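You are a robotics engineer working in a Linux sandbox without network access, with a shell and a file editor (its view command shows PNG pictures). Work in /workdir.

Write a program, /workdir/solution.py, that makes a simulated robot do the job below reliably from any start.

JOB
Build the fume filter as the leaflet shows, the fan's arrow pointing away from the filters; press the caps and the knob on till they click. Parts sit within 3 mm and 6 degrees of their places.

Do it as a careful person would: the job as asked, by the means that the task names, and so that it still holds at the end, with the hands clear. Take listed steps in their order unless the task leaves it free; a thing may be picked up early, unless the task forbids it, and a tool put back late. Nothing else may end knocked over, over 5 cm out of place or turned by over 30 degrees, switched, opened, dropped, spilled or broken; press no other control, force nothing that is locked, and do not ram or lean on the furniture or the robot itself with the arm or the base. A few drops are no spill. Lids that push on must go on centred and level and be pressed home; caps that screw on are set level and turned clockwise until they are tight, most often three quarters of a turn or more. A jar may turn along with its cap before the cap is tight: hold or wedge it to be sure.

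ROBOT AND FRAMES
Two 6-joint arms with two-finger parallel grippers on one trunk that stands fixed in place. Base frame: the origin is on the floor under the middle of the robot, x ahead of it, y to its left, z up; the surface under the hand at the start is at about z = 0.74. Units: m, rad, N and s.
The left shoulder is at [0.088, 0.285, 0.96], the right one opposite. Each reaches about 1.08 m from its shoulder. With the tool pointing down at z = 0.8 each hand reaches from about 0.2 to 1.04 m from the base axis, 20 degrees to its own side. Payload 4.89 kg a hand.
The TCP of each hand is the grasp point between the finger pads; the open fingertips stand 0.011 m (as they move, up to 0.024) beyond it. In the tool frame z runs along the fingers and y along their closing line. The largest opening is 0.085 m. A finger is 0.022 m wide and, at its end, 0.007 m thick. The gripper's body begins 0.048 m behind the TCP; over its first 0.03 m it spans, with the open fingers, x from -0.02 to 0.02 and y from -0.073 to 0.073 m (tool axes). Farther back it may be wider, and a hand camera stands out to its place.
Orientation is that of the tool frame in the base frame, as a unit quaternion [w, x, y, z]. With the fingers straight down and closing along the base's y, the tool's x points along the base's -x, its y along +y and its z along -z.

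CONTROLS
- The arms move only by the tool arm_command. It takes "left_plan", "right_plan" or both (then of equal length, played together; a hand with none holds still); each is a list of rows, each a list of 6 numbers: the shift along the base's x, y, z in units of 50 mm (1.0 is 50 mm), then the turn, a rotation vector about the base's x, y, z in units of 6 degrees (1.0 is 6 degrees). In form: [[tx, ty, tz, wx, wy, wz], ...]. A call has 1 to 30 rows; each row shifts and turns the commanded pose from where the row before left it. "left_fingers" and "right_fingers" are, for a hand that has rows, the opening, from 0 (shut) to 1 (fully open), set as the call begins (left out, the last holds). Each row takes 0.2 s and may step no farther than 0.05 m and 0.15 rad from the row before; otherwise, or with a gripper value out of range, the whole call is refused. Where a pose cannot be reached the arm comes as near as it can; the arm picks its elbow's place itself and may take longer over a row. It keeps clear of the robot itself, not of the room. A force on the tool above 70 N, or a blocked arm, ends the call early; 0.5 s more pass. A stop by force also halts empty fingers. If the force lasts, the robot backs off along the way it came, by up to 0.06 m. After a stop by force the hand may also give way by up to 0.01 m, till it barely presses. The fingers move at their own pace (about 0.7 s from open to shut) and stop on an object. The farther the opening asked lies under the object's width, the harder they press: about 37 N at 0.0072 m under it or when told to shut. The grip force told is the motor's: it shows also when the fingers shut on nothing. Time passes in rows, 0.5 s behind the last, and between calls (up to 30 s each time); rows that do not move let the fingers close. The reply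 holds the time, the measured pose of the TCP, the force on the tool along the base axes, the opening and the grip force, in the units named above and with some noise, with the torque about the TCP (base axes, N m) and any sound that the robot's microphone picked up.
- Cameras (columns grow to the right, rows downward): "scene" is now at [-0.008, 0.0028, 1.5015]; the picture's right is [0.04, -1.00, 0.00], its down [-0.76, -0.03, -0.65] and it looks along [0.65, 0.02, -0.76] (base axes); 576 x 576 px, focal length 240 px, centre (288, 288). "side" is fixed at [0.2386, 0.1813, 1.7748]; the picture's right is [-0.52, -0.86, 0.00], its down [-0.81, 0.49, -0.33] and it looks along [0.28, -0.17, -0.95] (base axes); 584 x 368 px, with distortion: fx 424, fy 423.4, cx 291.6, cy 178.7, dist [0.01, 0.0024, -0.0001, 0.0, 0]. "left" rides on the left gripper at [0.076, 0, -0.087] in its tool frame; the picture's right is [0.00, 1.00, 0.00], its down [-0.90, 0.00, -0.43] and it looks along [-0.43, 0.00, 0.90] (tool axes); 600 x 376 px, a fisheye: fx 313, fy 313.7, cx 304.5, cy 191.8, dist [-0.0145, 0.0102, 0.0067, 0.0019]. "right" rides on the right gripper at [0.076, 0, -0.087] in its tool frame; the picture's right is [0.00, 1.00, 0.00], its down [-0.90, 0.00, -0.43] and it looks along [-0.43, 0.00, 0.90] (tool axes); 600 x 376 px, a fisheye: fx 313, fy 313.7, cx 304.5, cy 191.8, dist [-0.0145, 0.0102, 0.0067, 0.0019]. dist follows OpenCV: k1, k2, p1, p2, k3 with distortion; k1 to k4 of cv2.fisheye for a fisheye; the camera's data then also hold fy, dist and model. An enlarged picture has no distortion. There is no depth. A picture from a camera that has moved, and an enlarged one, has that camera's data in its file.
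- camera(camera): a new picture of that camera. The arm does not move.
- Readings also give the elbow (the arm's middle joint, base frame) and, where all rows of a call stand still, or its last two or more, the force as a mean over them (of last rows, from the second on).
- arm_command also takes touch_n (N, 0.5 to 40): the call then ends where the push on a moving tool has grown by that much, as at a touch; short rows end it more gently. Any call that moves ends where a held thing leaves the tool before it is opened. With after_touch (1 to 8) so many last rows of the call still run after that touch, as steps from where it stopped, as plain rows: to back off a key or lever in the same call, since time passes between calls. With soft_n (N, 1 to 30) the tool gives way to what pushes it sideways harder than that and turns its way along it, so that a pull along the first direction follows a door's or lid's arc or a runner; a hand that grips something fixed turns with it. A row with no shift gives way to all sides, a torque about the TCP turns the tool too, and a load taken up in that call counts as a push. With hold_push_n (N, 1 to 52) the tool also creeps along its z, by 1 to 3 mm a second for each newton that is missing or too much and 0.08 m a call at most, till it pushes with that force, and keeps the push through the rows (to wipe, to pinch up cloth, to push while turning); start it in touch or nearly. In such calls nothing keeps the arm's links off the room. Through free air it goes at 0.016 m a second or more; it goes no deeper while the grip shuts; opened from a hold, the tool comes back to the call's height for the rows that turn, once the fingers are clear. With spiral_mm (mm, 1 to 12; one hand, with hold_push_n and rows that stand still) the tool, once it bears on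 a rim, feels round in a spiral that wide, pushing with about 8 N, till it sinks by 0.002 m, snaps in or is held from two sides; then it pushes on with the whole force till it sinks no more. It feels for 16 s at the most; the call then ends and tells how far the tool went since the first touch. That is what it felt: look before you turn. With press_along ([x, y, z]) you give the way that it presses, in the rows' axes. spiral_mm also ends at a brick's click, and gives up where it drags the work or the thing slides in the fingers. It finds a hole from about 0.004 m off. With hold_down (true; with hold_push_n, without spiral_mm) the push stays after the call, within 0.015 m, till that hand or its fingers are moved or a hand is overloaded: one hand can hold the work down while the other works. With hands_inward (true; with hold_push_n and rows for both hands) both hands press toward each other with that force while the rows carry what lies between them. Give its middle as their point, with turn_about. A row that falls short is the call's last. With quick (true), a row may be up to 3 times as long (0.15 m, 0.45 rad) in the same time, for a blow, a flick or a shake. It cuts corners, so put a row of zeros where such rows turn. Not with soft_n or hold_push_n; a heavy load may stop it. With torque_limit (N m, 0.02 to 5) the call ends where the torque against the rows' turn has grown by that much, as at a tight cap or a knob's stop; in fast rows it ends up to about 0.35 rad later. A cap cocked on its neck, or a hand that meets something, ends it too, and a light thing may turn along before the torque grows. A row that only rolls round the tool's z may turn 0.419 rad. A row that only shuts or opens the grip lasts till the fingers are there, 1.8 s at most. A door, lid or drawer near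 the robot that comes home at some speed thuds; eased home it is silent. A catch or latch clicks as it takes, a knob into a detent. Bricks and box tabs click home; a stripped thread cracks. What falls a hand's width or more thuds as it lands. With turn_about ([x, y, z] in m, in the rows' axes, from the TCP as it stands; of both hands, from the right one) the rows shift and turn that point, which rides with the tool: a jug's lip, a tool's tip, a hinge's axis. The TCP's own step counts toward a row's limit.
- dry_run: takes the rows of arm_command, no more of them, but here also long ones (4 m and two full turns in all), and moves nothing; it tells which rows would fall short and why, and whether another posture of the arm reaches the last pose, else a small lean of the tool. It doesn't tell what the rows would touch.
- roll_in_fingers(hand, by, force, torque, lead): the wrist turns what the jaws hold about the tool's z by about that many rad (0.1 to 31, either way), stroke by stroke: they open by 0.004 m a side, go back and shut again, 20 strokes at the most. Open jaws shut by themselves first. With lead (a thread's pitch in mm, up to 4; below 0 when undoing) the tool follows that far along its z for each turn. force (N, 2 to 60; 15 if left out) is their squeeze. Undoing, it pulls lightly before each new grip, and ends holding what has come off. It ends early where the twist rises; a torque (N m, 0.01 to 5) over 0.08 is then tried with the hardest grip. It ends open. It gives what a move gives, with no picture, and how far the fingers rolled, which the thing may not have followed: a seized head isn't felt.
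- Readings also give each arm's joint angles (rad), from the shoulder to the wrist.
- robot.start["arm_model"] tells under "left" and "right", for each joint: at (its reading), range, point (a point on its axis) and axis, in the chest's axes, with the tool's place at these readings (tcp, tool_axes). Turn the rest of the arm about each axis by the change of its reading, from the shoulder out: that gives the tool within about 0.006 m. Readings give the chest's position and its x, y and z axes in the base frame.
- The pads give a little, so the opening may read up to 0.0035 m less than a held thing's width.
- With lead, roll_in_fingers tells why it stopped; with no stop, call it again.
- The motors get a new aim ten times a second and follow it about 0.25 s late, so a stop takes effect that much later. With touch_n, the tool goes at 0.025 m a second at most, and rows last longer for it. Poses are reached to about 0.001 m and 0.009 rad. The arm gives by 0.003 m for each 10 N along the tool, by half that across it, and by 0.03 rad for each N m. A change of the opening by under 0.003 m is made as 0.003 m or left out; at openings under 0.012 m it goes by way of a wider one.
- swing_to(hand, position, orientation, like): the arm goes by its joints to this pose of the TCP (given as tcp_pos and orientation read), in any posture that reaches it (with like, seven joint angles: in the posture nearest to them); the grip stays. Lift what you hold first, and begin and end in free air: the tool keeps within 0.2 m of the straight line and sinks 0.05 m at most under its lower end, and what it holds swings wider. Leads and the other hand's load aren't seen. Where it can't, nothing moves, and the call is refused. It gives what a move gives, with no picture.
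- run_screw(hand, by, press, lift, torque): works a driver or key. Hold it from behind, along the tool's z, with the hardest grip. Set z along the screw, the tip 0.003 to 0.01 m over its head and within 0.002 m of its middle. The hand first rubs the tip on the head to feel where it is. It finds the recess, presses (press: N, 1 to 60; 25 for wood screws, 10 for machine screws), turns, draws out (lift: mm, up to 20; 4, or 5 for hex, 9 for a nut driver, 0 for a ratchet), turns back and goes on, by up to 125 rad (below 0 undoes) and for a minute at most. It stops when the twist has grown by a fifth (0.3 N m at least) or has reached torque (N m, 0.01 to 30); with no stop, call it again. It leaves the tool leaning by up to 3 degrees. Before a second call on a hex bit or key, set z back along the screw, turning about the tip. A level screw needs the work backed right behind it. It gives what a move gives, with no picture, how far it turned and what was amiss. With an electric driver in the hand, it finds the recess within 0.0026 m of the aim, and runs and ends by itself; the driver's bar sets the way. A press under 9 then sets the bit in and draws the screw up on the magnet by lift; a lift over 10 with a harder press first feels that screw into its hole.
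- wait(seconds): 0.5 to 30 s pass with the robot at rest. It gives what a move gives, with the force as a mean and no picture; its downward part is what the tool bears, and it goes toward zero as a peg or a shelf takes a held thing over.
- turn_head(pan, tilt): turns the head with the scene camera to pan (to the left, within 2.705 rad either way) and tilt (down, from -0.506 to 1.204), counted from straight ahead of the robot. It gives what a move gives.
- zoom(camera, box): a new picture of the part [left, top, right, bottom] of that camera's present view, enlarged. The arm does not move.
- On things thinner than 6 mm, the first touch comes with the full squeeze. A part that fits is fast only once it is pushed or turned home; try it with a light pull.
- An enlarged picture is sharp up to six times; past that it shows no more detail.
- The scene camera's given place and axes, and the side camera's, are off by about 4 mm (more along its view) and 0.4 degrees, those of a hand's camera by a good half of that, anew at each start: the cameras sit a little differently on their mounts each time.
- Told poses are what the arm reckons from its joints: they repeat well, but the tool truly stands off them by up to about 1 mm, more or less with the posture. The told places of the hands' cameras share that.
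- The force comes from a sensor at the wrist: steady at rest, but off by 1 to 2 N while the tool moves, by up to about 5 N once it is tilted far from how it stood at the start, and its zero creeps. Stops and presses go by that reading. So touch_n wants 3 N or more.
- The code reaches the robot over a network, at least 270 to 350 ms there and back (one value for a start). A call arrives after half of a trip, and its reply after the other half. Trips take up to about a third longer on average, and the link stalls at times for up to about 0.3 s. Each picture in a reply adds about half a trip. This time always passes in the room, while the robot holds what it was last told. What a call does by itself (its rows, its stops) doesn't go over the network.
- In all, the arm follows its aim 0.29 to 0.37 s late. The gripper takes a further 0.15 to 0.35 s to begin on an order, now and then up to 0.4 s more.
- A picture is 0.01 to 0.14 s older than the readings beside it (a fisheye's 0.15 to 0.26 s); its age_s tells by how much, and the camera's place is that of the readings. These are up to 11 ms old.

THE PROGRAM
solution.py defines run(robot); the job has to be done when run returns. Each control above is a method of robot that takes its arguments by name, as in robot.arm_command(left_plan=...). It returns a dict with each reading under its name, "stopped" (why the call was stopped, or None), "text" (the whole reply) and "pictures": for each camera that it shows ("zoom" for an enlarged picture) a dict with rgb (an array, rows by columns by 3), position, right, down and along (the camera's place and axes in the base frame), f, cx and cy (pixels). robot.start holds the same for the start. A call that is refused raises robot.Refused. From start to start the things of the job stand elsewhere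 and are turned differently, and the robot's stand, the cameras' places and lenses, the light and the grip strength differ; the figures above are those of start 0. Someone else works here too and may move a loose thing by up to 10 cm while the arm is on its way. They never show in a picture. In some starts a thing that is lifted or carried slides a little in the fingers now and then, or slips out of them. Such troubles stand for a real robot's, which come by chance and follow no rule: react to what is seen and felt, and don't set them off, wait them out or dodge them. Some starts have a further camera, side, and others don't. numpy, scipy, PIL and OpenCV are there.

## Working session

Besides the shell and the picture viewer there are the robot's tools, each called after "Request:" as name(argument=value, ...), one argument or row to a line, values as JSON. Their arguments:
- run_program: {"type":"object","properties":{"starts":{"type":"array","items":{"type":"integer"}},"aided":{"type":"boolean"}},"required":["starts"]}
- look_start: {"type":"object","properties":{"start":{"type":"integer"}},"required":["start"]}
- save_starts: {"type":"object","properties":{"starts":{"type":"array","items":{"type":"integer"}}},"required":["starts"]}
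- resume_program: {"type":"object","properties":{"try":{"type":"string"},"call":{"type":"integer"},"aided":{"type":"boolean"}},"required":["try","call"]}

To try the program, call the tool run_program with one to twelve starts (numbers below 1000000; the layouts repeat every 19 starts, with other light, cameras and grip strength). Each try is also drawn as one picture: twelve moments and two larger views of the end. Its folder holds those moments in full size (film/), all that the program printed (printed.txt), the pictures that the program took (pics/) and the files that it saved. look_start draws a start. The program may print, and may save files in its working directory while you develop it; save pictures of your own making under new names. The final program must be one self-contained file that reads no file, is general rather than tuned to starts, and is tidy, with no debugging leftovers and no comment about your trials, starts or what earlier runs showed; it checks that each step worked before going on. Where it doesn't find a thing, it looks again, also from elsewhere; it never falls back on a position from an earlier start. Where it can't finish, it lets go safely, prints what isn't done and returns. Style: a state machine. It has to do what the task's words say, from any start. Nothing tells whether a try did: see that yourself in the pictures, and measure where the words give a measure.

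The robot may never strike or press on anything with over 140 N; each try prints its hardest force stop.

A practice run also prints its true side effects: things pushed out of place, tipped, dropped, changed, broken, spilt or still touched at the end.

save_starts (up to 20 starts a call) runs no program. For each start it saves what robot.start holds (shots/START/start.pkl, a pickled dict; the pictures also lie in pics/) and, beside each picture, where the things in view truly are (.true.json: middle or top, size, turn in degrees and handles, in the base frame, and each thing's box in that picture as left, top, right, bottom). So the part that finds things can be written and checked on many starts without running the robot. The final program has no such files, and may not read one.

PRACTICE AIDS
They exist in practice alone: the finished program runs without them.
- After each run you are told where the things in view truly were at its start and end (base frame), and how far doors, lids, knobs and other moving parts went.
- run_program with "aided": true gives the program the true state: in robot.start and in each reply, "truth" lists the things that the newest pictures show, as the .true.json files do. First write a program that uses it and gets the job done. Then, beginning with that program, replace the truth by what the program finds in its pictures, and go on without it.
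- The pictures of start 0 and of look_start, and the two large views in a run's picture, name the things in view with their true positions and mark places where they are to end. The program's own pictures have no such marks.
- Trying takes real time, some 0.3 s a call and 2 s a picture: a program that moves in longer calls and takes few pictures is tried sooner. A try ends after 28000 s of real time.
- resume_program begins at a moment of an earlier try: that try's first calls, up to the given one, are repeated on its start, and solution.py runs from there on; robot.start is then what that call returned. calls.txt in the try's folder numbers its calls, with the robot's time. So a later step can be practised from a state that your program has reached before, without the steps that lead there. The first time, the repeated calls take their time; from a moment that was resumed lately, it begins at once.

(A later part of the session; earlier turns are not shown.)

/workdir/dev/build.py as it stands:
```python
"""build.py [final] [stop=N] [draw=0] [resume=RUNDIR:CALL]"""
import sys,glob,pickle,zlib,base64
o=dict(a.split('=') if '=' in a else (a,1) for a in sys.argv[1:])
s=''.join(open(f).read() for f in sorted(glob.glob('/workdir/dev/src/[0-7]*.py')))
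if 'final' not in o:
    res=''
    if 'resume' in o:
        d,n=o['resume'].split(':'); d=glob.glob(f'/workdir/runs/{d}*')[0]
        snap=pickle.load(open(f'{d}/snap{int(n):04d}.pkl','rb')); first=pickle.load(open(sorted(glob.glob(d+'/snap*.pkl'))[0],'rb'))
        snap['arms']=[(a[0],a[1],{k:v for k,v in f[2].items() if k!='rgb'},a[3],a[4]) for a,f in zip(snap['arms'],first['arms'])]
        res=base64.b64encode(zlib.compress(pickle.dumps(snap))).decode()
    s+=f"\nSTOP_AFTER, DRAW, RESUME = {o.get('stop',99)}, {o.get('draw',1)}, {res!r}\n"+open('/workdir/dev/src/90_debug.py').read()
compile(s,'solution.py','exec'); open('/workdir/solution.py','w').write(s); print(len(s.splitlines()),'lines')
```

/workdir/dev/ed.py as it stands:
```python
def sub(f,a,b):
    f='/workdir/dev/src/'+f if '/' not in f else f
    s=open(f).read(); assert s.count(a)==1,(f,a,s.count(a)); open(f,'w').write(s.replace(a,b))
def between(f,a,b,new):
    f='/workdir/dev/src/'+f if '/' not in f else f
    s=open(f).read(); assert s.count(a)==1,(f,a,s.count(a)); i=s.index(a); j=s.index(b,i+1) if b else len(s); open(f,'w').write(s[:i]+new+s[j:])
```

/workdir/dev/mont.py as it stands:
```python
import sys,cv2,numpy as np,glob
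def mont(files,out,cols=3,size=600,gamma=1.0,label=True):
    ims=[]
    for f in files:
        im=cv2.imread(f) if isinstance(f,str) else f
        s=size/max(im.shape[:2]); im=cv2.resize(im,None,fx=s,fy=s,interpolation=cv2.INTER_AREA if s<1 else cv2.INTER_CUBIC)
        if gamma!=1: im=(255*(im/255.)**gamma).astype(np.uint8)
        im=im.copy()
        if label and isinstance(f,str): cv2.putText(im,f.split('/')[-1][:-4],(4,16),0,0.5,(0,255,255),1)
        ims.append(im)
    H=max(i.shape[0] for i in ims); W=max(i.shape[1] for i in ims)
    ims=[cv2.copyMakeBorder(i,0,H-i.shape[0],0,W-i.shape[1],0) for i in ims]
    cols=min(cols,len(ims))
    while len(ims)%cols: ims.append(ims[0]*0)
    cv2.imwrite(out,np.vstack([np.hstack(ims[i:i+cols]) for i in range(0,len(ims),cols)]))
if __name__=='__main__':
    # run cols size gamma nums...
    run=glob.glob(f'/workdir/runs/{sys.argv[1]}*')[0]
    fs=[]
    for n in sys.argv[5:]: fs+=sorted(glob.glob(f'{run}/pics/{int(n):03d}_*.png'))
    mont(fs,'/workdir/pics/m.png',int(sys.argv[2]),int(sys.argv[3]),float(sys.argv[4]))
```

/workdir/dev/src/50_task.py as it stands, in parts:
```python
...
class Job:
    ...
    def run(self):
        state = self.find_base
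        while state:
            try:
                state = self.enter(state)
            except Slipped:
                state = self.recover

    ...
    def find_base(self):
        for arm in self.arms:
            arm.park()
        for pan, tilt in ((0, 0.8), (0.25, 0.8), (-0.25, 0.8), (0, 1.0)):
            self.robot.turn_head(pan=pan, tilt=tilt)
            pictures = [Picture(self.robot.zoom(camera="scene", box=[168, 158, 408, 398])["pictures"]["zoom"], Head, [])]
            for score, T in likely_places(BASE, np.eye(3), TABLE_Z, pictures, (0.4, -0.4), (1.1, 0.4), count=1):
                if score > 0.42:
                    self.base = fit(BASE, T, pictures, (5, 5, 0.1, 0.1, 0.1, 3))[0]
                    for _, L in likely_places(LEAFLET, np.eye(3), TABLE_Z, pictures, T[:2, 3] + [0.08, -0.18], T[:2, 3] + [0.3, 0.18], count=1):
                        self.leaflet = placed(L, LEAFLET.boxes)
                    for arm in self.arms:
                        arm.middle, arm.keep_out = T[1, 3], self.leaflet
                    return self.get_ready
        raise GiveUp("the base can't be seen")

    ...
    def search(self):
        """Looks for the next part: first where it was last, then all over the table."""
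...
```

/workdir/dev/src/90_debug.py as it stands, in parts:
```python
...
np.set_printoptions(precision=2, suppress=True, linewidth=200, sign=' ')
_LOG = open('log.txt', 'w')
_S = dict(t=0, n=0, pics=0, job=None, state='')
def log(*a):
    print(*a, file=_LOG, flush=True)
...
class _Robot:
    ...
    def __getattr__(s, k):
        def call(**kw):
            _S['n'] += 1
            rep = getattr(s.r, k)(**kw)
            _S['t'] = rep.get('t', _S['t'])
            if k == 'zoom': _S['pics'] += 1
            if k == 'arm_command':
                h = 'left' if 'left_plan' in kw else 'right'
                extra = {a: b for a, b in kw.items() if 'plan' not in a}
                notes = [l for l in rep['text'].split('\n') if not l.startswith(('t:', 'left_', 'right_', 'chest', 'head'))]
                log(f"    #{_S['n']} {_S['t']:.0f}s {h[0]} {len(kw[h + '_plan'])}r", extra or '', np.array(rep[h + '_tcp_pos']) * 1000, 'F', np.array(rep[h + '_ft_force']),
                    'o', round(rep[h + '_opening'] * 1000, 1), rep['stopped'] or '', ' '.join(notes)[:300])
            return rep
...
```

```bash
cd /workdir && wc -l dev/src/*; awk '/^choose/{p++} p==1' runs/011_start0/log.txt | cut -c1-230; grep -E "settled|^release|fit.*post s=0.7" runs/011_start0/log.txt | tail -12
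```

```text
  126 dev/src/00_geometry.py
  180 dev/src/10_models.py
  217 dev/src/20_vision.py
  144 dev/src/25_search.py
  192 dev/src/30_arm.py
  146 dev/src/40_plan.py
  355 dev/src/50_task.py
   92 dev/src/90_debug.py
 1452 total
choose [0 post] #39 115s cpu 68 
approach [0 post] #39 115s cpu 74 right cost 2.2 final True tilt 0 at [ 578. -242.  790.    0.    0.  -91.]
    #40 149s r 13r {'right_fingers': 1.0} [ 577.4 -242.4  904.6] F [ 0.1 -0.5  0.4] o 85.3  right joints allow a turn about the tool's z of: [2.967, -3.142]
    fit#41 post s=4 q=0.83 [-0.1   0.15 -0.03 -0.05 -0.04 -0.02]
    #42 152s r 7r {'right_fingers': 0.3634232121922626} [ 578.6 -241.3  868.7] F [ 0.4  0.   0.4] o 31.6  right joints allow a turn about the tool's z of: [2.793, -3.142]
    #43 155s r 7r  [ 577.4 -241.1  867.6] F [-0.1  0.2  0.5] o 31.6  right joints allow a turn about the tool's z of: [2.793, -3.142]
    settled 1 [-0.4   0.29 -0.61] [ 0.11 -0.    0.18]
    #44 158s r 10r {'touch_n': 5} [ 577.6 -241.2  833.9] F [ 0.1 -0.5  0.3] o 31.3  right joints allow a turn about the tool's z of: [2.793, -3.142]
grip [0 post] #44 158s cpu 74 
    #45 160s r 5r {'right_fingers': 0.0} [ 577.6 -241.2  834. ] F [ 0.2 -0.2  0.6] o 20.0  right joints allow a turn about the tool's z of: [2.793, -3.142]
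    #46 161s r 1r  [ 577.6 -241.2  834. ] F [ 0.3 -0.5  0.6] o 20.0  right joints allow a turn about the tool's z of: [2.793, -3.142]
    #47 163s r 6r  [ 577.4 -241.2  873.6] F [ 0.3 -0.2 -0.7] o 20.0  right joints allow a turn about the tool's z of: [2.793, -3.142]
carry [0 post] #47 163s cpu 74 
    #48 166s r 12r  [697.9 -71.2 960. ] F [-0.4 -0.1 -0.8] o 20.0  right joints allow a turn about the tool's z of: [2.793, -3.316]
    fit#50 post s=0.6 q=0.79 [-0.04  0.24  0.02  0.26 -0.03 -0.02]
    fit#50 post s=6 q=0.85 [-0.1   0.26  0.14  0.45 -0.   -0.04]
    fit#50 assembly s=6 q=0.85 [-0.17  0.25 -0.3  -0.01  0.01  0.  ]
align [0 post] #50 166s cpu 74 
    #51 169s r 5r  [698.2 -72.3 948.1] F [ 0.1 -0.5 -0.3] o 20.0  right joints allow a turn about the tool's z of: [2.793, -3.316]
    fit#53 post s=0.6 q=0.85 [ 0.05  0.23  0.04  0.09 -0.07 -0.  ]
    fit#53 post s=6 q=0.86 [ 0.06  0.24  0.01  0.15 -0.09 -0.01]
    fit#53 assembly s=1.5 q=0.89 [ 0.11  0.05 -0.2  -0.01 -0.   -0.01]
    #54 172s r 5r  [678.5 -72.9 937.9] F [ 0.6 -0.3  0.2] o 20.0  right joints allow a turn about the tool's z of: [2.793, -3.316]
    #55 174s r 7r  [677.5 -73.2 937.6] F [ 0.1 -0.4  0. ] o 20.0  right joints allow a turn about the tool's z of: [2.793, -3.316]
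    #56 176s r 7r  [678.  -73.  937.8] F [-0.2 -0.4 -0.3] o 20.0  right joints allow a turn about the tool's z of: [2.793, -3.316]
    #57 179s r 7r  [678.1 -73.1 938.1] F [ 0.  -0.3  0. ] o 20.0  right joints allow a turn about the tool's z of: [2.793, -3.316]
    settled 3 [-0.03  0.21  0.31] [ 0.12 -0.11 -0.05]
insert [0 post] #57 179s cpu 74 height 101.5
    #58 181s r 8r {'touch_n': 6} [677.8 -73.5 928.7] F [ 0.  -0.5  0.2] o 20.0  right joints allow a turn about the tool's z of: [2.793, -3.316]
    #59 186s r 18r {'touch_n': 6} [678.2 -73.5 848.8] F [ 0.3 -0.6 -0.2] o 20.0  right joints allow a turn about the tool's z of: [2.793, -3.316]
    #60 189s r 11r {'touch_n': 6} [678.  -73.2 837. ] F [ 0.1 -0.4  0.5] o 20.0 stopped in row 11 (right hand): the force on the tool changed by as much as was asked; the commanded pose now lies on the row's line, as far along as 
release [0 post] #60 189s cpu 74 height 0.4
    #61 191s r 5r {'right_fingers': 0.27549824150058616} [678.  -73.2 837. ] F [ 0.1 -0.4  0.4] o 23.2  right joints allow a turn about the tool's z of: [2.793, -3.316]
    #62 192s r 1r  [678.  -73.2 837. ] F [ 0.1 -0.6  0.5] o 23.2  right joints allow a turn about the tool's z of: [2.793, -3.316]
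    #63 194s r 5r  [677.9 -73.3 866.9] F [-0.1 -0.7 -0.4] o 23.2  right joints allow a turn about the tool's z of: [2.793, -3.316]
check [0 post] #63 194s cpu 74 
    #64 195s r 3r  [677.4 -73.3 899.1] F [ 0.1 -0.4  0. ] o 23.2  right joints allow a turn about the tool's z of: [2.793, -3.316]
    #65 198s r 5r {'right_fingers': 1.0} [677.5 -73.3 899. ] F [ 0.1 -0.4  0. ] o 85.3  right joints allow a turn about the tool's z of: [2.793, -3.316]
    #66 199s r 1r  [677.5 -73.3 899. ] F [ 0.1 -0.4  0.1] o 85.3  right joints allow a turn about the tool's z of: [2.793, -3.316]
    fit#67 assembly s=2 q=0.87 [ 0.23 -0.16  0.01  0.    0.01  0.11]
    fit#67 post s=0.7 q=0.75 [-0.19 -0.37  0.58 -0.21  0.06 -0.02]
    settled 0 [-0.31  0.13 -0.41] [-0.1  -0.23 -0.08]
    settled 4 [ 0.04 -0.28  0.2 ] [-0.09  0.03  0.07]
release [1 post] #88 248s cpu 79 height 0.1
    fit#95 post s=0.7 q=0.79 [ 0.55  0.68 -0.55  0.26 -0.22  0.13]
    settled 0 [-0.03 -0.38 -0.51] [ 0.35  0.09  0.1 ]
    settled 0 [ 0.02 -0.02  0.13] [ 0.17 -0.12 -0.07]
release [2 post] #112 296s cpu 83 height 0.0
    fit#119 post s=0.7 q=0.78 [ 0.77 -0.13 -0.35 -0.3  -0.16  0.08]
    settled 0 [-0.11 -0.03 -0.21] [-0.1  -0.13  0.25]
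    settled 3 [-0.11  0.19  0.43] [ 0.27 -0.14  0.14]
release [3 post] #139 351s cpu 85 height -0.1
    fit#146 post s=0.7 q=0.81 [-0.52  0.32 -1.82  0.21 -0.4  -0.57]
```

```bash
cd /workdir && dev/py - <<'E'
from ed import *
sub('90_debug.py',"'chest', 'head'))]","'chest', 'head', 'left joints allow', 'right joints allow', 'stopped'))]")
sub('90_debug.py',"extra = {a: b for a, b in kw.items() if 'plan' not in a}","extra = ' '.join(f'{a[-7:]}={np.round(b, 2)}' for a, b in kw.items() if 'plan' not in a)")
sub('90_debug.py',"rep['stopped'] or '',","str(rep['stopped'] or '').replace('the force on the tool changed by as much as was asked', 'TOUCH').replace('the commanded pose now lies on', '')[:STOPLEN],")
sub('90_debug.py',"_LOG = open","STOPLEN = 400\n_LOG = open")
E
python3 dev/build.py
```

```text
1455 lines
```

Request:
run_program(
  starts=[0,41,42,47],
)

```text
start 0: the program ran to its end; ended at 1265 s after 562 calls; force stops 0; side effects: none; picture: runs/012_start0/film.png
truly, at the start (base frame, m): filter base middle [0.601, 0.023, 0.794], turned -87.0 degrees; slotted post middle [0.577, -0.182, 0.79], turned -98.0 degrees; slotted post middle [0.577, -0.242, 0.79], turned -91.0 degrees; slotted post middle [0.578, -0.302, 0.79], turned -84.0 degrees; slotted post middle [0.579, -0.362, 0.79], turned -77.0 degrees; side window middle [0.636, -0.271, 0.789], turned 1.0 degrees; end grille middle [0.51, 0.232, 0.789], turned -91.0 degrees; side window middle [0.686, -0.271, 0.789], turned 1.0 degrees; end grille middle [0.646, 0.425, 0.789], turned -91.0 degrees; dust screen middle [0.51, 0.292, 0.789], turned -91.0 degrees; pleated filter middle [0.765, 0.355, 0.751], turned 23.0 degrees; carbon cassette middle [0.512, 0.431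, 0.789], turned -91.0 degrees; carbon cassette middle [0.645, 0.26, 0.789], turned -91.0 degrees; filter fan middle [0.511, 0.361, 0.789], turned 89.0 degrees; filter lid middle [0.468, -0.273, 0.763], turned -89.0 degrees; rod cap middle [0.58, 0.328, 0.756], turned 14.0 degrees
truly, at the end (base frame, m): filter base middle [0.6, 0.023, 0.794], turned -87.0 degrees; slotted post middle [0.578, -0.078, 0.793], turned -87.0 degrees; slotted post middle [0.678, -0.073, 0.793], turned -87.0 degrees; slotted post middle [0.667, 0.127, 0.793], turned -87.0 degrees; slotted post middle [0.567, 0.121, 0.793], turned -88.0 degrees; side window middle [0.673, 0.026, 0.792], turned 3.0 degrees; end grille middle [0.629, -0.076, 0.792], turned -87.0 degrees; side window middle [0.572, 0.021, 0.792], turned 3.0 degrees; end grille middle [0.618, 0.124, 0.792], turned -87.0 degrees; dust screen middle [0.619, 0.095, 0.792], turned -87.0 degrees; pleated filter middle [0.62, 0.064, 0.792], turned 93.0 degrees; carbon cassette middle [0.624, -0.004, 0.792], turned -87.0 degrees; carbon cassette middle [0.622, 0.029, 0.792], turned -87.0 degrees; filter fan middle [0.626, -0.04, 0.792], turned -87.0 degrees; filter lid middle [0.622, 0.024, 0.848], turned -87.0 degrees; rod cap middle [0.678, -0.073, 0.847], turned -13.0 degrees
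end t=1265 calls=562 pics=133 cpu=158

start 41: the program ran to its end; ended at 997 s after 400 calls; force stops 0; side effects: none; picture: runs/012_start41/film.png
truly, at the start (base frame, m): filter base middle [0.806, 0.039, 0.794], turned -82.0 degrees; slotted post middle [0.786, -0.168, 0.79], turned -95.0 degrees; slotted post middle [0.79, -0.228, 0.79], turned -88.0 degrees; slotted post middle [0.794, -0.288, 0.79], turned -81.0 degrees; slotted post middle [0.798, -0.348, 0.79], turned -74.0 degrees; side window middle [0.85, -0.254, 0.789], turned 4.0 degrees; end grille middle [0.71, 0.225, 0.789], turned -90.0 degrees; side window middle [0.9, -0.251, 0.789], turned 4.0 degrees; end grille middle [0.845, 0.42, 0.789], turned -90.0 degrees; dust screen middle [0.71, 0.285, 0.789], turned -90.0 degrees; pleated filter middle [0.845, 0.34, 0.789], turned -90.0 degrees; carbon cassette middle [0.71, 0.425, 0.789], turned -90.0 degrees; carbon cassette middle [0.845, 0.255, 0.789], turned -90.0 degrees; filter fan middle [0.71, 0.355, 0.789], turned 90.0 degrees; filter lid middle [0.682, -0.265, 0.763], turned -86.0 degrees; rod cap middle [0.767, 0.316, 0.756], turned -25.0 degrees
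truly, at the end (base frame, m): filter base middle [0.806, 0.039, 0.794], turned -82.0 degrees; slotted post middle [0.864, 0.148, 0.793], turned -82.0 degrees; slotted post middle [0.891, -0.05, 0.793], turned -83.0 degrees; slotted post middle [0.765, 0.135, 0.793], turned -82.0 degrees; slotted post middle [0.792, -0.064, 0.793], turned -82.0 degrees; side window middle [0.85, -0.254, 0.789], turned 4.0 degrees; end grille middle [0.842, -0.057, 0.792], turned -82.0 degrees; side window middle [0.9, -0.251, 0.789], turned 4.0 degrees; end grille middle [0.815, 0.142, 0.792], turned -83.0 degrees; dust screen middle [0.819, 0.113, 0.792], turned -82.0 degrees; pleated filter middle [0.823, 0.081, 0.792], turned -82.0 degrees; carbon cassette middle [0.827, 0.047, 0.792], turned -82.0 degrees; carbon cassette middle [0.831, 0.015, 0.792], turned -82.0 degrees; filter fan middle [0.836, -0.021, 0.792], turned 98.0 degrees; filter lid middle [0.682, -0.265, 0.763], turned -86.0 degrees; rod cap middle [0.767, 0.318, 0.756], turned -25.0 degrees
Traceback (most recent call last):
  File "solution.py", line 1452, in run
    _run(_Robot(robot))
    ~~~~^^^^^^^^^^^^^^^
  File "solution.py", line 1358, in run
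    job.run()
    ~~~~~~~^^
  File "solution.py", line 1041, in run
    state = self.enter(state)
  File "solution.py", line 1433, in enter
    return state()
  File "solution.py", line 1227, in grip
    self.barred += [arm.pose] * (arm.opening > move.grasp.width)
                   ~~~~~~~~~~~^~~~~~~~~~~~~~~~~~~~~~~~~~~~~~~~~~
TypeError: can't multiply sequence by non-int of type 'numpy.bool'

end t=997 calls=400 pics=100 cpu=150

start 42: the program ran to its end; ended at 21 s after 10 calls; force stops 0; side effects: none; picture: runs/012_start42/film.png
truly, at the start (base frame, m): filter base middle [0.697, 0.026, 0.794], turned -86.0 degrees; slotted post middle [0.634, -0.188, 0.79], turned -100.0 degrees; slotted post middle [0.633, -0.248, 0.79], turned -93.0 degrees; slotted post middle [0.632, -0.308, 0.79], turned -86.0 degrees; slotted post middle [0.63, -0.368, 0.79], turned -79.0 degrees; side window middle [0.69, -0.279, 0.789], turned -1.0 degrees; end grille middle [0.56, 0.225, 0.789], turned -90.0 degrees; side window middle [0.74, -0.28, 0.789], turned -1.0 degrees; end grille middle [0.695, 0.42, 0.789], turned -90.0 degrees; dust screen middle [0.56, 0.285, 0.789], turned -90.0 degrees; pleated filter middle [0.667, 0.384, 0.789], turned 86.0 degrees; carbon cassette middle [0.56, 0.425, 0.789], turned -90.0 degrees; carbon cassette middle [0.695, 0.255, 0.789], turned -90.0 degrees; filter fan middle [0.56, 0.355, 0.789], turned 90.0 degrees; filter lid middle [0.522, -0.276, 0.763], turned -91.0 degrees; rod cap middle [0.658, 0.346, 0.756], turned 94.0 degrees
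truly, at the end (base frame, m): filter base middle [0.697, 0.026, 0.794], turned -86.0 degrees; slotted post middle [0.634, -0.188, 0.79], turned -100.0 degrees; slotted post middle [0.633, -0.248, 0.79], turned -93.0 degrees; slotted post middle [0.632, -0.308, 0.79], turned -86.0 degrees; slotted post middle [0.63, -0.368, 0.79], turned -79.0 degrees; side window middle [0.69, -0.279, 0.789], turned -1.0 degrees; end grille middle [0.56, 0.225, 0.789], turned -90.0 degrees; side window middle [0.74, -0.28, 0.789], turned -1.0 degrees; end grille middle [0.695, 0.42, 0.789], turned -90.0 degrees; dust screen middle [0.56, 0.285, 0.789], turned -90.0 degrees; pleated filter middle [0.667, 0.384, 0.789], turned 86.0 degrees; carbon cassette middle [0.56, 0.425, 0.789], turned -90.0 degrees; carbon cassette middle [0.695, 0.255, 0.789], turned -90.0 degrees; filter fan middle [0.56, 0.355, 0.789], turned 90.0 degrees; filter lid middle [0.522, -0.276, 0.763], turned -91.0 degrees; rod cap middle [0.658, 0.346, 0.756], turned 94.0 degrees
Stopped: the base can't be seen. Not done: post, post, post, post, dust screen, pleated filter, carbon cassette, carbon cassette, fan, end grille, end grille, side window, side window, lid, cap, cap, cap, cap, knob
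end t=20 calls=10 pics=4 cpu=7

start 47: the program ran to its end; ended at 894 s after 409 calls; force stops 0; side effects: ff pane0 is still touched; picture: runs/012_start47/film.png
truly, at the start (base frame, m): filter base middle [0.632, -0.07, 0.794], turned -90.0 degrees; slotted post middle [0.64, -0.271, 0.79], turned -103.0 degrees; slotted post middle [0.636, -0.331, 0.79], turned -96.0 degrees; slotted post middle [0.633, -0.391, 0.79], turned -89.0 degrees; slotted post middle [0.629, -0.45, 0.79], turned -82.0 degrees; side window middle [0.692, -0.364, 0.789], turned -4.0 degrees; end grille middle [0.565, 0.138, 0.789], turned -91.0 degrees; side window middle [0.742, -0.367, 0.789], turned -4.0 degrees; end grille middle [0.705, 0.329, 0.789], turned -91.0 degrees; dust screen middle [0.567, 0.198, 0.789], turned -91.0 degrees; pleated filter middle [0.703, 0.249, 0.789], turned -91.0 degrees; carbon cassette middle [0.57, 0.338, 0.789], turned -91.0 degrees; carbon cassette middle [0.701, 0.164, 0.789], turned -91.0 degrees; filter fan middle [0.569, 0.268, 0.789], turned 89.0 degrees; filter lid middle [0.525, -0.354, 0.763], turned -94.0 degrees; rod cap middle [0.48, 0.345, 0.756], turned -91.0 degrees
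truly, at the end (base frame, m): filter base middle [0.632, -0.07, 0.794], turned -90.0 degrees; slotted post middle [0.604, -0.17, 0.793], turned -90.0 degrees; slotted post middle [0.705, -0.17, 0.793], turned -90.0 degrees; slotted post middle [0.704, 0.031, 0.793], turned -90.0 degrees; slotted post middle [0.604, 0.03, 0.793], turned -90.0 degrees; side window middle [0.703, -0.059, 0.861], turned -179.0 degrees; end grille middle [0.654, 0.03, 0.792], turned -89.0 degrees; side window middle [0.742, -0.367, 0.789], turned -4.0 degrees; end grille middle [0.656, -0.17, 0.792], turned -89.0 degrees; dust screen middle [0.654, 0.002, 0.792], turned -90.0 degrees; pleated filter middle [0.654, -0.03, 0.792], turned -90.0 degrees; carbon cassette middle [0.654, -0.066, 0.792], turned -90.0 degrees; carbon cassette middle [0.654, -0.097, 0.792], turned -90.0 degrees; filter fan middle [0.655, -0.134, 0.792], turned -90.0 degrees; filter lid middle [0.525, -0.354, 0.763], turned -94.0 degrees; rod cap middle [0.48, 0.345, 0.756], turned -91.0 degrees
Stopped: the side window won't go into its place. Not done: side window, side window, lid, cap, cap, cap, cap, knob
end t=894 calls=409 pics=108 cpu=96
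```

View /workdir/runs/012_start0/film.png

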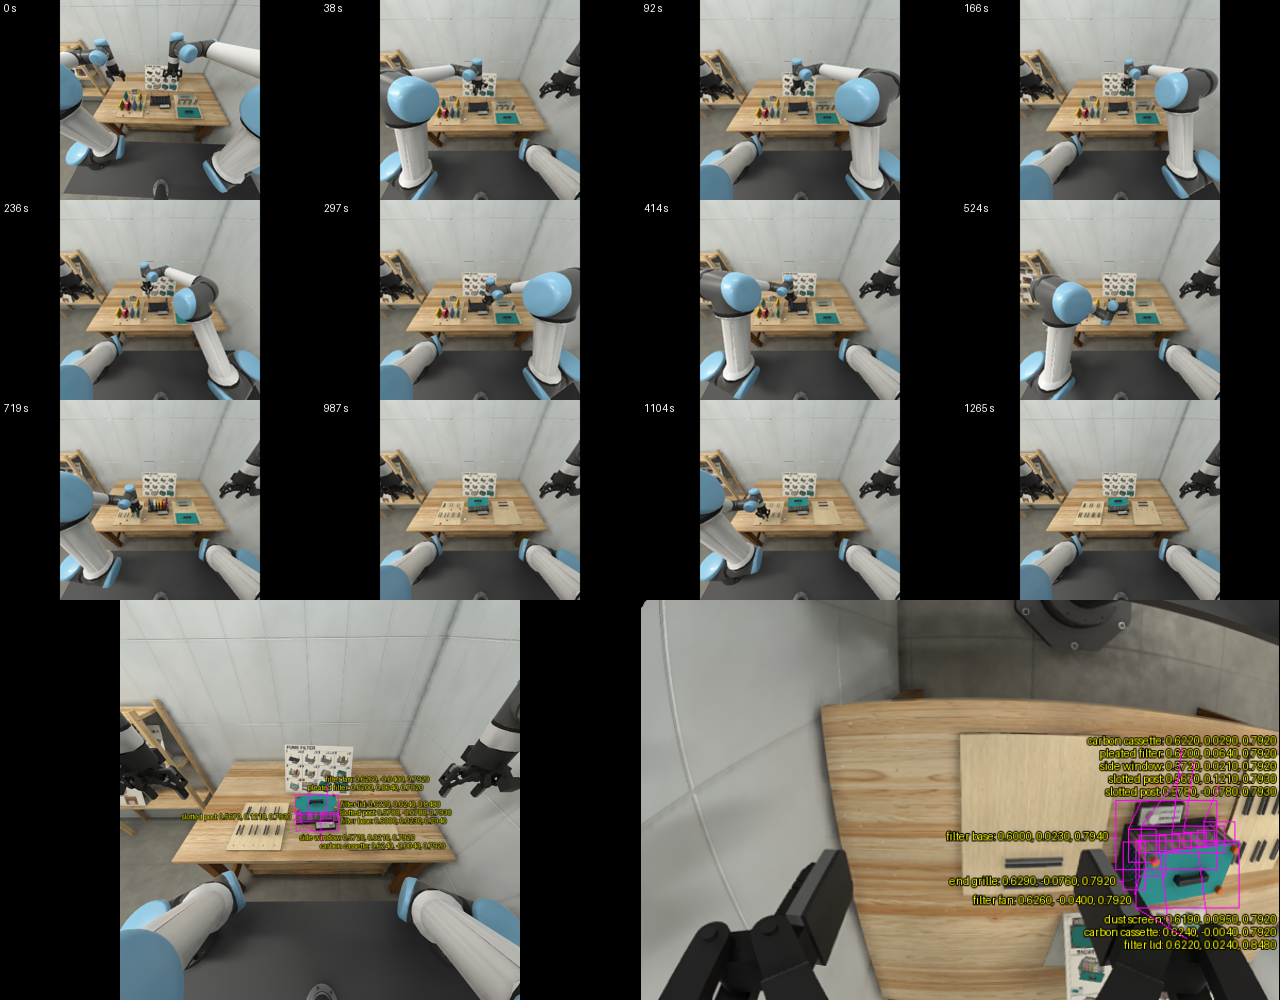

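```bash
cd /workdir && cat > dev/sum.py <<'E'
"""sum.py RUN: one line per step"""
import sys,glob,re
for d in sorted(glob.glob(f'/workdir/runs/{sys.argv[1]}*')):
    out=[];cur=None
    for l in open(d+'/log.txt'):
        m=re.match(r'(\w+) \[(\d+) ?(.*?)\] #(\d+) (\d+)s cpu (\d+) ?(.*)',l)
        if m:
            st,k,name,n,t,cpu,ex=m.groups()
            if st in('find_base','get_ready'): continue
            if k!=cur: cur=k; out.append(f"\n {k} {name.split()[-1] if name else ''} #{n}:")
            if st=='approach': e=ex.split(); out.append(f"{e[0][0]}{e[6]}"+('' if e[4]=='True' else '>'))
            elif st in('choose','grip','align','check'): pass
            elif st=='carry': out.append('MISS'+ex[6:] if ex else '')
            elif st=='insert': pass
            elif st=='release': out.append('h'+ex[7:])
            else: out.append(st.upper()+'#'+n)
            state=st
        elif l.startswith('    fit#') and state in('check','approach') and 'assembly' not in l:
            out.append(state[0]+re.search(r'q=0(\.\d+)',l+' q=0.99').group(1)+(re.sub(r'\s+',' ',l[l.index('['):].strip()) if state=='check' and len(sys.argv)>2 else ''))
        elif 'click' in l or 'thud' in l or 'heard' in l: out.append('CLICK' if 'click' in l else 'SOUND')
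        elif l.startswith('Traceback'): out.append('CRASH')
    s=' '.join(x for x in out if x)
    print(d.split('/')[-1],s if len(sys.argv)>2 else s.replace('\n',' |'))
E
python3 dev/sum.py 012_start0 v; python3 dev/sum.py 012_start4; awk '/^insert \[14/{p=1} /^check \[14/{p=0} p' runs/012_start0/log.txt | cut -c1-420; awk '/^insert \[18/{p=1} /^check \[18/{p=0} p' runs/012_start0/log.txt | cut -c1-420
```

```text
012_start0 
 0 post #39: r0 a.83 h0.7 c.76[ 0.02 0.09 0.54 -0.26 -0.04 -0.38] 
 1 post #67: r0 a.81 h-0.1 c.79[ 0.58 0.54 -0.54 0.23 -0.15 0.19] 
 2 post #97: r0 a.83 h-0.1 c.79[ 0.65 0.11 -0.51 -0.37 -0.2 0.16] 
 3 post #121: r0 a.82 h-0.1 c.83[-0.78 0.48 -2.1 0.16 -0.45 -0.76] 
 4 screen #151: l0 a.95 h-0.1 c.96[ 0.17 -0.17 -0.38 0.04 -0.06 -0.05] 
 5 filter #177: l45> a.91 SET_DOWN#184 l45 a.88 h-0.1 c.94[-0.45 0.36 -0.61 0.06 -0.24 -0.05] 
 6 cassette #218: l0 a.94 h-0.1 c.96[ 0.07 0.09 -0.37 0.03 -0.13 0.17] 
 7 cassette #241: l0 a.95 h0.0 c.95[ 0.56 -0.33 -0.46 0.11 0.01 0.17] 
 8 fan #269: l0 a.96 h-0.2 c.95[-0.27 0.05 -0.65 -0.05 -0.03 -0.04] 
 9 grille #294: l0 a.87 h0.2 c.99[ 0.01 -0.17 0.02 0.06 0. -0.16] 
 10 grille #322: l0 a.90 h0.7 c.99[ 0.29 0.35 0.9 -0.13 0.13 0.05] 
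 11 window #348: r0 a.67 h14.0 c.92[ 0.45 0.02 0.76 -0.02 0.16 -0.17] 
 12 window #377: r0 a.71 h14.5 c.86[-0.27 0.16 2.73 0.05 -0.09 0.15] 
 13 lid #404: r0 a.97 h-0.6 c.94[-0.43 0.51 -0.37 0.07 -0.2 -0.28] 
 14 cap #430: l0 a.77 SOUND h-1.5 c.75[ 0.06 -0.07 0.16 0.01 0.1 -0.12] 
 15 cap #456: l0 a.77 SOUND h-2.3 c.73[ 0.06 0.31 0.33 0.05 0.03 0.27] 
 16 cap #480: l10 a.75 SOUND h-6.4 c.69[ 0.05 -0.12 -0.88 -0.02 0.08 -0.29] 
 17 cap #509: l20 a.86 SOUND h-5.4 c.82[-0.15 0.06 -1.26 -0.01 -0.02 0. ] 
 18 knob #535: l10 a.79 SOUND h-4.5 c.70[ 0.08 -0.18 0.11 -0.01 -0.01 0.16] 
 19  #561: FINISH#561
012_start41  | 0 post #37: r10 a.79 h-0.0 c.76  | 1 post #64: l20 a.86 h-0.4 c.78  | 2 post #91: r0 a.83 RECOVER#99 SEARCH#99 r0 a.84 h2.0 c.82  | 3 post #137: r45 a.77 h0.2 c.76  | 4 screen #165: l0 a.96 h0.1 c.96  | 5 filter #189: l0 a.91 MISS 17.3 h0.0 c.98  | 6 cassette #226: l0 a.96 h-0.1 c.96  | 7 cassette #252: l10 a.94 RECOVER#259 SEARCH#259 l10 a.95 h-0.2 c.97  | 8 fan #290: l45> a.96 SET_DOWN#297 r45> a.69 SET_DOWN#312 r10 a.71 h-0.5 c.71  | 9 grille #342: l10 a.94 h0.0 c.99  | 10 grille #368: l0 a.89 h0.5 c.99  | 11 window #394: l20 a.40 CRASH
012_start42 
012_start47  | 0 post #38: r0 a.84 h0.2 c.76  | 1 post #64: r0 a.80 h-0.0 c.82  | 2 post #88: r0 a.85 h-0.3 c.79  | 3 post #115: r0 a.83 h0.1 c.82  | 4 screen #143: l0 a.90 h-0.2 c.95  | 5 filter #168: l0 a.89 h0.1 c.98  | 6 cassette #192: l0 a.95 h0.2 c.96  | 7 cassette #218: l0 a.93 h-0.1 c.95  | 8 fan #243: l0 a.95 h-0.3 c.96  | 9 grille #269: l0 a.91 h0.0 c.99  | 10 grille #297: l0 a.89 h0.7 c.99  | 11 window #323: r0 a.69 MISS 92.5 MISS 92.8 MISS 91.6 MISS 92.4 MISS 92.4
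insert [14 cap] #447 1018s cpu 134 height 12.8
    #448 1021s l 12r touch_n=6 [677.  -72.8 866.9] F [ 0.1  1.   1.1] o 15.9 stopped in row 12 (left hand): TOUCH;  the row's line, as far along as the tool got 
    #449 1024s l 10r _push_n=35 s_along=[ 0  0 -1] [677.7 -73.  864.2] F [-8.   6.8 34.5] o 15.9  heard: snap
release [14 cap] #449 1024s cpu 134 height -1.5
    #450 1027s l 5r fingers=0.23 [677.7 -73.  864.3] F [-0.3  1.2  0. ] o 19.7  
    #451 1028s l 1r  [677.7 -73.  864.3] F [-0.4  1.   0. ] o 19.7  
    #452 1030s l 5r  [676.7 -73.3 876. ] F [-0.8  1.3 -0.7] o 19.7  
insert [18 knob] #552 1241s cpu 157 height 14.1
    #553 1245s l 13r touch_n=6 [529.5 -55.2 792.1] F [-0.3  1.1  1. ] o 21.9 stopped in row 13 (left hand): TOUCH;  the row's line, as far along as the tool got 
    #554 1248s l 10r _push_n=35 s_along=[ 0  0 -1] [530.  -55.2 785.7] F [-5.   8.2 35.3] o 21.9  heard: snap
release [18 knob] #554 1248s cpu 157 height -4.5
    #555 1251s l 5r fingers=0.3 [530.  -55.2 785.8] F [-0.4  1.4  0.5] o 24.8  
    #556 1252s l 1r  [530.  -55.2 785.7] F [-0.4  1.3  0.3] o 24.8  
    #557 1254s l 5r  [529.2 -55.2 800.5] F [ 0.1  1.2 -0.3] o 24.8  
```

```bash
cd /workdir && cat > dev/lg.sh <<'E'
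#!/bin/bash
# lg.sh RUN FROM TO : log lines between two call numbers
awk -v a=$2 -v b=$3 '{if(match($0,/#[0-9]+/)) n=substr($0,RSTART+1,RLENGTH-1)+0} n>=a&&n<=b' /workdir/runs/$1*/log.txt | sed -E 's/ +/ /g; s/stopped in row ([0-9]+) \([a-z]+ hand\): /r\1 /; s/; the row.s line, as far along as the tool got//' | cut -c1-${4:-170}
E
chmod +x dev/lg.sh; dev/lg.sh 012_start41 95 103 400; dev/lg.sh 012_start41 257 260 300; dev/lg.sh 012_start41 195 212; echo; dev/lg.sh 012_start47 324 352;  dev/lg.sh 012_start41 394 400; grep -h "^   survey" runs/012_start41/log.txt | tail -1 | sed -E 's/ +/ /g'
```

```text
 #95 284s r 7r fingers=0.36 [ 793.3 -288.5 867.8] F [-0.6 0.6 0.2] o 30.4 
 settled 0 [-0.25 -0.08 -0.41] [ 0.33 0.14 0.14]
 #96 287s r 10r touch_n=5 [ 793.5 -288.4 833.5] F [-0.8 1.4 0.3] o 30.4 
grip [2 post] #96 287s cpu 77 
 #97 290s r 5r fingers=0.0 [ 793.5 -288.4 833.6] F [-0.7 0.6 0.3] o 19.8 
 #98 291s r 1r [ 793.5 -288.4 833.6] F [-0.7 1. 0.3] o 19.8 
 #99 293s r 6r [ 793.2 -288.4 873.6] F [-0.2 0.9 0.3] o 0.0 r6 the held thing left the tool; the commanded pose is now the measured one 
recover [2 post] #99 293s cpu 77 
search [2 post] #99 293s cpu 77 
 #100 297s r 14r fingers=1.0 [ 722.6 -211.2 1043.9] F [-0.6 0.5 -0.4] o 85.1 
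 #102 300s r 11r fingers=1.0 [ 823.7 -318.7 1024.6] F [-0.7 1.2 -0.4] o 85.1 
 #257 657s l 5r fingers=0.0 [ 841.9 256.2 833.3] F [-1.2 -0.7 0.2] o 16.0 hardest press of base, trunk or arm so far: 65 N stops so far: 2
 #258 658s l 1r [ 841.9 256.2 833.3] F [-1.3 -0.4 0.4] o 16.0 hardest press of base, trunk or arm so far: 65 N stops so far: 2
 #259 660s l 5r [ 841.7 256.5 873. ] F [-2. -1.2 -0.9] o 0.0 r5 the held thing left the tool; the commanded pose is now the measured one hardest press of base, trunk or arm so far: 65 N stops so far: 2
recover [7 carbon cassette] #259 660s cpu 114 
search [7 carbon cassette] #259 660s cpu 114 
 #260 663s l 13r fingers=1.0 [ 770.8 177.5 1044.4] F [-1. 0. -1.2] o 85.1 hardest press of base, trunk or arm so far: 65 N stops so far: 2
 #195 529s l 5r fingers=0.0 [ 845.5 341.7 830.9] F [-0.4 -1.8 -0.9] o 22.1 hardest press of base, trunk or arm so far: 65 N stops so far: 2
 #196 530s l 1r [ 845.5 341.7 830.8] F [-0.5 -1.7 -1.2] o 22.1 hardest press of base, trunk or arm so far: 65 N stops so far: 2
 #197 532s l 6r [ 845.3 341.8 871.1] F [-1. -0.3 -1. ] o 22.1 hardest press of base, trunk or arm so far: 65 N stops so far: 2
carry [5 pleated filter] #197 532s cpu 109 
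 #198 536s l 13r [ 842.9 85.1 956.5] F [-0.1 -0.2 -1.6] o 22.1 hardest press of base, trunk or arm so far: 65 N stops so far: 2
 fit#200 pleated filter s=0.6 q=0.60 [-0.13 0.63 0.01 0.08 -0.11 0.17]
 fit#200 pleated filter s=6 q=0.56 [-3.69 0.18 14.52 0.43 1.48 0.01]
 fit#200 assembly s=6 q=0.79 [-0.4 -0.19 0.1 0.02 0.08 -0.01]
align [5 pleated filter] #200 536s cpu 110 
 #201 539s l 7r [ 842.8 85.2 856.8] F [-0.7 -0.6 -0.8] o 22.1 hardest press of base, trunk or arm so far: 65 N stops so far: 2
 fit#203 pleated filter s=0.6 q=0.75 [-0.3 0.25 0.01 0.38 -0.02 -0.03]
 fit#203 pleated filter s=6 q=0.90 [-0.32 0.32 0.04 0.72 -0.02 -0.21]
 fit#203 assembly s=1.5 q=0.81 [ 0.23 -0.23 -0.02 0.02 0.04 -0.05]
 #204 542s l 5r [ 823.5 81.4 846.8] F [-0.4 -0.2 -0.8] o 22.1 hardest press of base, trunk or arm so far: 65 N stops so far: 2
 #205 546s l 11r [ 823. 80.4 846.5] F [-0.9 -0.4 -0.1] o 22.1 hardest press of base, trunk or arm so far: 65 N stops so far: 2
 #206 549s l 11r [ 824.1 80.9 846.1] F [-1.3 -0.5 -0.6] o 22.1 hardest press of base, trunk or arm so far: 65 N stops so far: 2
 #207 552s l 11r [ 823.5 80.8 846. ] F [-1.4 -0.4 -0.5] o 22.1 hardest press of base, trunk or arm so far: 65 N stops so far: 2
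 settled 3 [-0.06 -0.12 -0.53] [ 0.06 0.4 0.08]
insert [5 pleated filter] #207 552s cpu 110 height 12.5
 #208 554s l 11r touch_n=6 [ 823.7 80.5 840.4] F [-0.8 -0.2 0.5] o 22.1 r8 TOUCH hardest press of base, trunk or arm so far: 65 N stops so far: 2
 #209 556s l 3r [ 823.4 80.5 850.8] F [-0.9 -0.8 -1.5] o 22.1 hardest press of base, trunk or arm so far: 65 N stops so far: 2
carry [5 pleated filter] #209 556s cpu 110 height 17.3
 #210 559s l 9r [ 842.3 84. 957.2] F [-1.1 -0.2 -1.2] o 22.1 hardest press of base, trunk or arm so far: 65 N stops so far: 2
 fit#212 pleated filter s=0.6 q=0.53 [ 1.43 0.57 0.76 0.12 -0.77 0.1 ]
 fit#212 pleated filter s=6 q=0.85 [ 0.07 0.59 6.69 -0.48 -0.24 0.12]
 fit#212 assembly s=6 q=0.81 [-0.25 0.46 0.14 0.04 0.06 0.04]
align [5 pleated filter] #212 559s cpu 110 

 #324 740s l 18r [ 349.6 342.6 1169.1] F [ 0.2 -0.6 -0.3] o 84.7 
approach [11 side window] #324 740s cpu 93 right cost 0.3 final True tilt 0 at [ 693. -363. 790. 0. -0. -4.]
 #325 744s r 19r fingers=1.0 [ 693.5 -348.5 904.3] F [-0.3 -0.9 -1. ] o 85.3 
 fit#326 side window s=4 q=0.69 [-0.35 -0.45 0.14 0.1 -0.02 0.07]
 #327 748s r 7r fingers=0.19 [ 692.3 -350.6 876.8] F [ 0. -0.9 -0.7] o 15.9 
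 #328 750s r 7r [ 693.8 -349.7 876.3] F [ 0.5 -0.9 -0.6] o 15.9 
 #329 753s r 7r [ 692.9 -349.8 876.5] F [ 0. -0.8 -0.6] o 15.9 
 settled 2 [-0.15 0.05 0.17] [ 0. -0. 0.21]
 #330 756s r 10r touch_n=5 [ 693. -350. 841.] F [ 0.2 -0.4 -0.3] o 15.9 
grip [11 side window] #330 756s cpu 93 
 #331 758s r 5r fingers=0.0 [ 693. -350. 841.1] F [ 0.3 -0.4 -0.2] o 5.2 
 #332 759s r 1r [ 693. -350. 841.1] F [ 0.4 -0.4 -0.2] o 4.9 
 #333 761s r 6r [ 693.1 -349.8 881.2] F [ 0.2 -1.2 -2.3] o 4.9 
carry [11 side window] #333 761s cpu 93 
 #334 768s r 30r [665.3 -83.4 966.7] F [ 0.5 -1. -1.8] o 4.9 
 #335 770s r 3r [665.3 -83.3 967.4] F [ 0.5 -1. -1.9] o 4.9 
 fit#337 side window s=0.6 q=0.56 [ 0.05 0.65 0.07 0.26 -0. 0.25]
 fit#337 side window s=6 q=0.69 [ 6.59 0.73 6.24 0.53 5.95 0.15]
 fit#337 assembly s=6 q=0.74 [-1.82 0.59 0.79 -0. -0.05 0.01]
align [11 side window] #337 770s cpu 93 
 #338 773s r 5r [664.5 -81.9 946.5] F [ 0.6 -0.2 -2. ] o 4.9 
 fit#340 side window s=0.6 q=0.67 [-0.45 -0.06 0.04 -0.03 0.19 -0.07]
 fit#340 side window s=6 q=0.81 [ 6.88 -0.07 1.18 -0.05 2.49 -0.04]
 fit#340 assembly s=1.5 q=0.77 [ 0.2 -0.1 0.27 0.05 -0.08 0.02]
 #341 776s r 5r [705.3 -76.8 938.8] F [ 0.2 -0.5 -1.9] o 4.9 
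 #342 778s r 7r [704.9 -78.8 938.2] F [ 0.5 -0.5 -1.5] o 4.9 
 #343 780s r 7r [705.2 -77.5 938.1] F [ 0.5 -0.8 -2.1] o 4.9 
 #344 783s r 7r [705.2 -78.1 938.9] F [ 0.7 -0.5 -1.9] o 4.9 
 settled 3 [ 0.12 -0.11 0.36] [ 0.16 0.15 0.19]
insert [11 side window] #344 783s cpu 94 height 87.4
 #345 785s r 8r touch_n=6 [705.2 -77.9 929.3] F [ 0.8 -0.6 -1.6] o 4.9 
 #346 788s r 13r touch_n=6 [705.9 -78. 908.6] F [ 0.3 -0.3 -2.4] o 4.9 r7 TOUCH 
 #347 790s r 5r [705.2 -78.1 944. ] F [-0.1 -0.4 -2.4] o 4.9 
carry [11 side window] #347 790s cpu 94 height 92.5
 #348 792s r 7r [664.6 -77.5 973.3] F [ 0.6 -0.3 -1.8] o 4.9 
 fit#350 side window s=0.6 q=0.42 [-0.64 -0.09 0.1 -0.03 0.15 0.06]
 fit#350 side window s=6 q=0.59 [-0.6 -0.13 2.95 -0.1 -5.73 -0.06]
 fit#350 assembly s=6 q=0.70 [ 0.24 0.15 -0.08 0.03 -0.03 -0.08]
align [11 side window] #350 792s cpu 94 
 #351 795s r 5r [664.8 -72.9 952.7] F [ 0.6 -0.7 -2.2] o 4.9 
 fit#394 assembly s=2 q=0.80 [ 0.18 0.15 0.27 0.03 -0.01 0.1 ]
 fit#394 end grille s=0.7 q=0.99 [-0.03 0.25 -0.18 -0.09 -0.01 -0.23]
choose [11 side window] #394 981s cpu 149 
approach [11 side window] #394 981s cpu 150 left cost 2.2 final True tilt 20 at [ 629. -316. 780. -0. -0. 3.]
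 #395 987s l 20r fingers=1.0 [ 625.6 -269.1 904.2] F [ 0.1 -1.5 -0.5] o 85.1 hardest press of base, trunk or arm so far: 65 N stops so far: 2
 fit#396 side window s=4 q=0.40 [-6.65 -0.62 -0.06 0.91 0.47 0.72]
 #397 991s l 7r fingers=0.19 [ 620.5 -295.7 870.2] F [-0.1 -2.6 -1.4] o 16.0 hardest press of base, trunk or arm so far: 65 N stops so far: 2
 settled 0 [-0.04 0.06 0.57] [-0.21 0.06 0.05]
 #398 994s l 10r touch_n=5 [ 620.6 -295.8 834.1] F [ 0. -1.9 -0.7] o 16.0 hardest press of base, trunk or arm so far: 65 N stops so far: 2
grip [11 side window] #398 994s cpu 150 
 #399 996s l 5r fingers=0.0 [ 620.6 -295.8 834.2] F [-0.3 -1.5 -0.4] o 0.0 hardest press of base, trunk or arm so far: 65 N stops so far: 2
 #400 997s l 1r [ 620.6 -295.8 834.2] F [-0.2 -2.2 -0.6] o 0.0 hardest press of base, trunk or arm so far: 65 N stops so far: 2
Traceback (most recent call last):
 File "solution.py", line 1452, in run
 _run(_Robot(robot))
 ~~~~^^^^^^^^^^^^^^^
 File "solution.py", line 1358, in run
 job.run()
 ~~~~~~~^^
 File "solution.py", line 1041, in run
 state = self.enter(state)
 File "solution.py", line 1433, in enter
 return state()
 File "solution.py", line 1227, in grip
 self.barred += [arm.pose] * (arm.opening > move.grasp.width)
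 ~~~~~~~~~~~^~~~~~~~~~~~~~~~~~~~~~~~~~~~~~~~~~
TypeError: can't multiply sequence by non-int of type 'numpy.bool'

 survey [ 841.7 256.5 873. ] 0.16 end grille [845. 422. 790. -0. -0. 90.] | cap [655. 174. 747. -0. 0. -0.] | cap [836. 451. 756. 0. -0. -0.] | knob [ 607. 307. 758. 0. 0. 0.] | lid [ 681. -266. 763. 0. -0. 94.] | side window [ 629. -316. 780. -0. -0. 3.] | side window [ 849. -255. 790. 0. 0. 4.] | fan [ 710. 358. 789. 127. -127. -0.] | carbon cassette [846. 257. 789. 0. -0. 90.] | end grille [710. 227. 790. -0. -0. 90.] | cap [767. 318. 756. 0. 0. -0.] | cap [723. 316. 756. -0. 0. 0.]
```

```bash
cd /workdir && ls runs/012_start47/fit03[2-5]* runs/012_start41/fit039* runs/012_start42/pics/*zoom.png; dev/py - <<'E'
from mont import mont
import glob
g=lambda p:sorted(glob.glob('/workdir/runs/'+p))
mont(g('012_start47/fit03[23]*window*')[:2]+g('012_start47/fit03[23]*assem*')[-1:]+g('012_start41/fit039*window*')+g('012_start42/pics/*zoom.png')[:2],'/workdir/pics/m.png',3,520)
E
```

```text
runs/012_start41/fit0394_assembly.jpg
runs/012_start41/fit0394_grille.jpg
runs/012_start41/fit0396_window.jpg
runs/012_start42/pics/005_zoom.png
runs/012_start42/pics/008_zoom.png
runs/012_start42/pics/010_zoom.png
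runs/012_start42/pics/013_zoom.png
runs/012_start47/fit0323_assembly.jpg
runs/012_start47/fit0323_grille.jpg
runs/012_start47/fit0326_window.jpg
runs/012_start47/fit0337_assembly.jpg
runs/012_start47/fit0337_window.jpg
runs/012_start47/fit0340_assembly.jpg
runs/012_start47/fit0340_window.jpg
runs/012_start47/fit0350_assembly.jpg
runs/012_start47/fit0350_window.jpg
runs/012_start47/fit0353_assembly.jpg
runs/012_start47/fit0353_window.jpg
```

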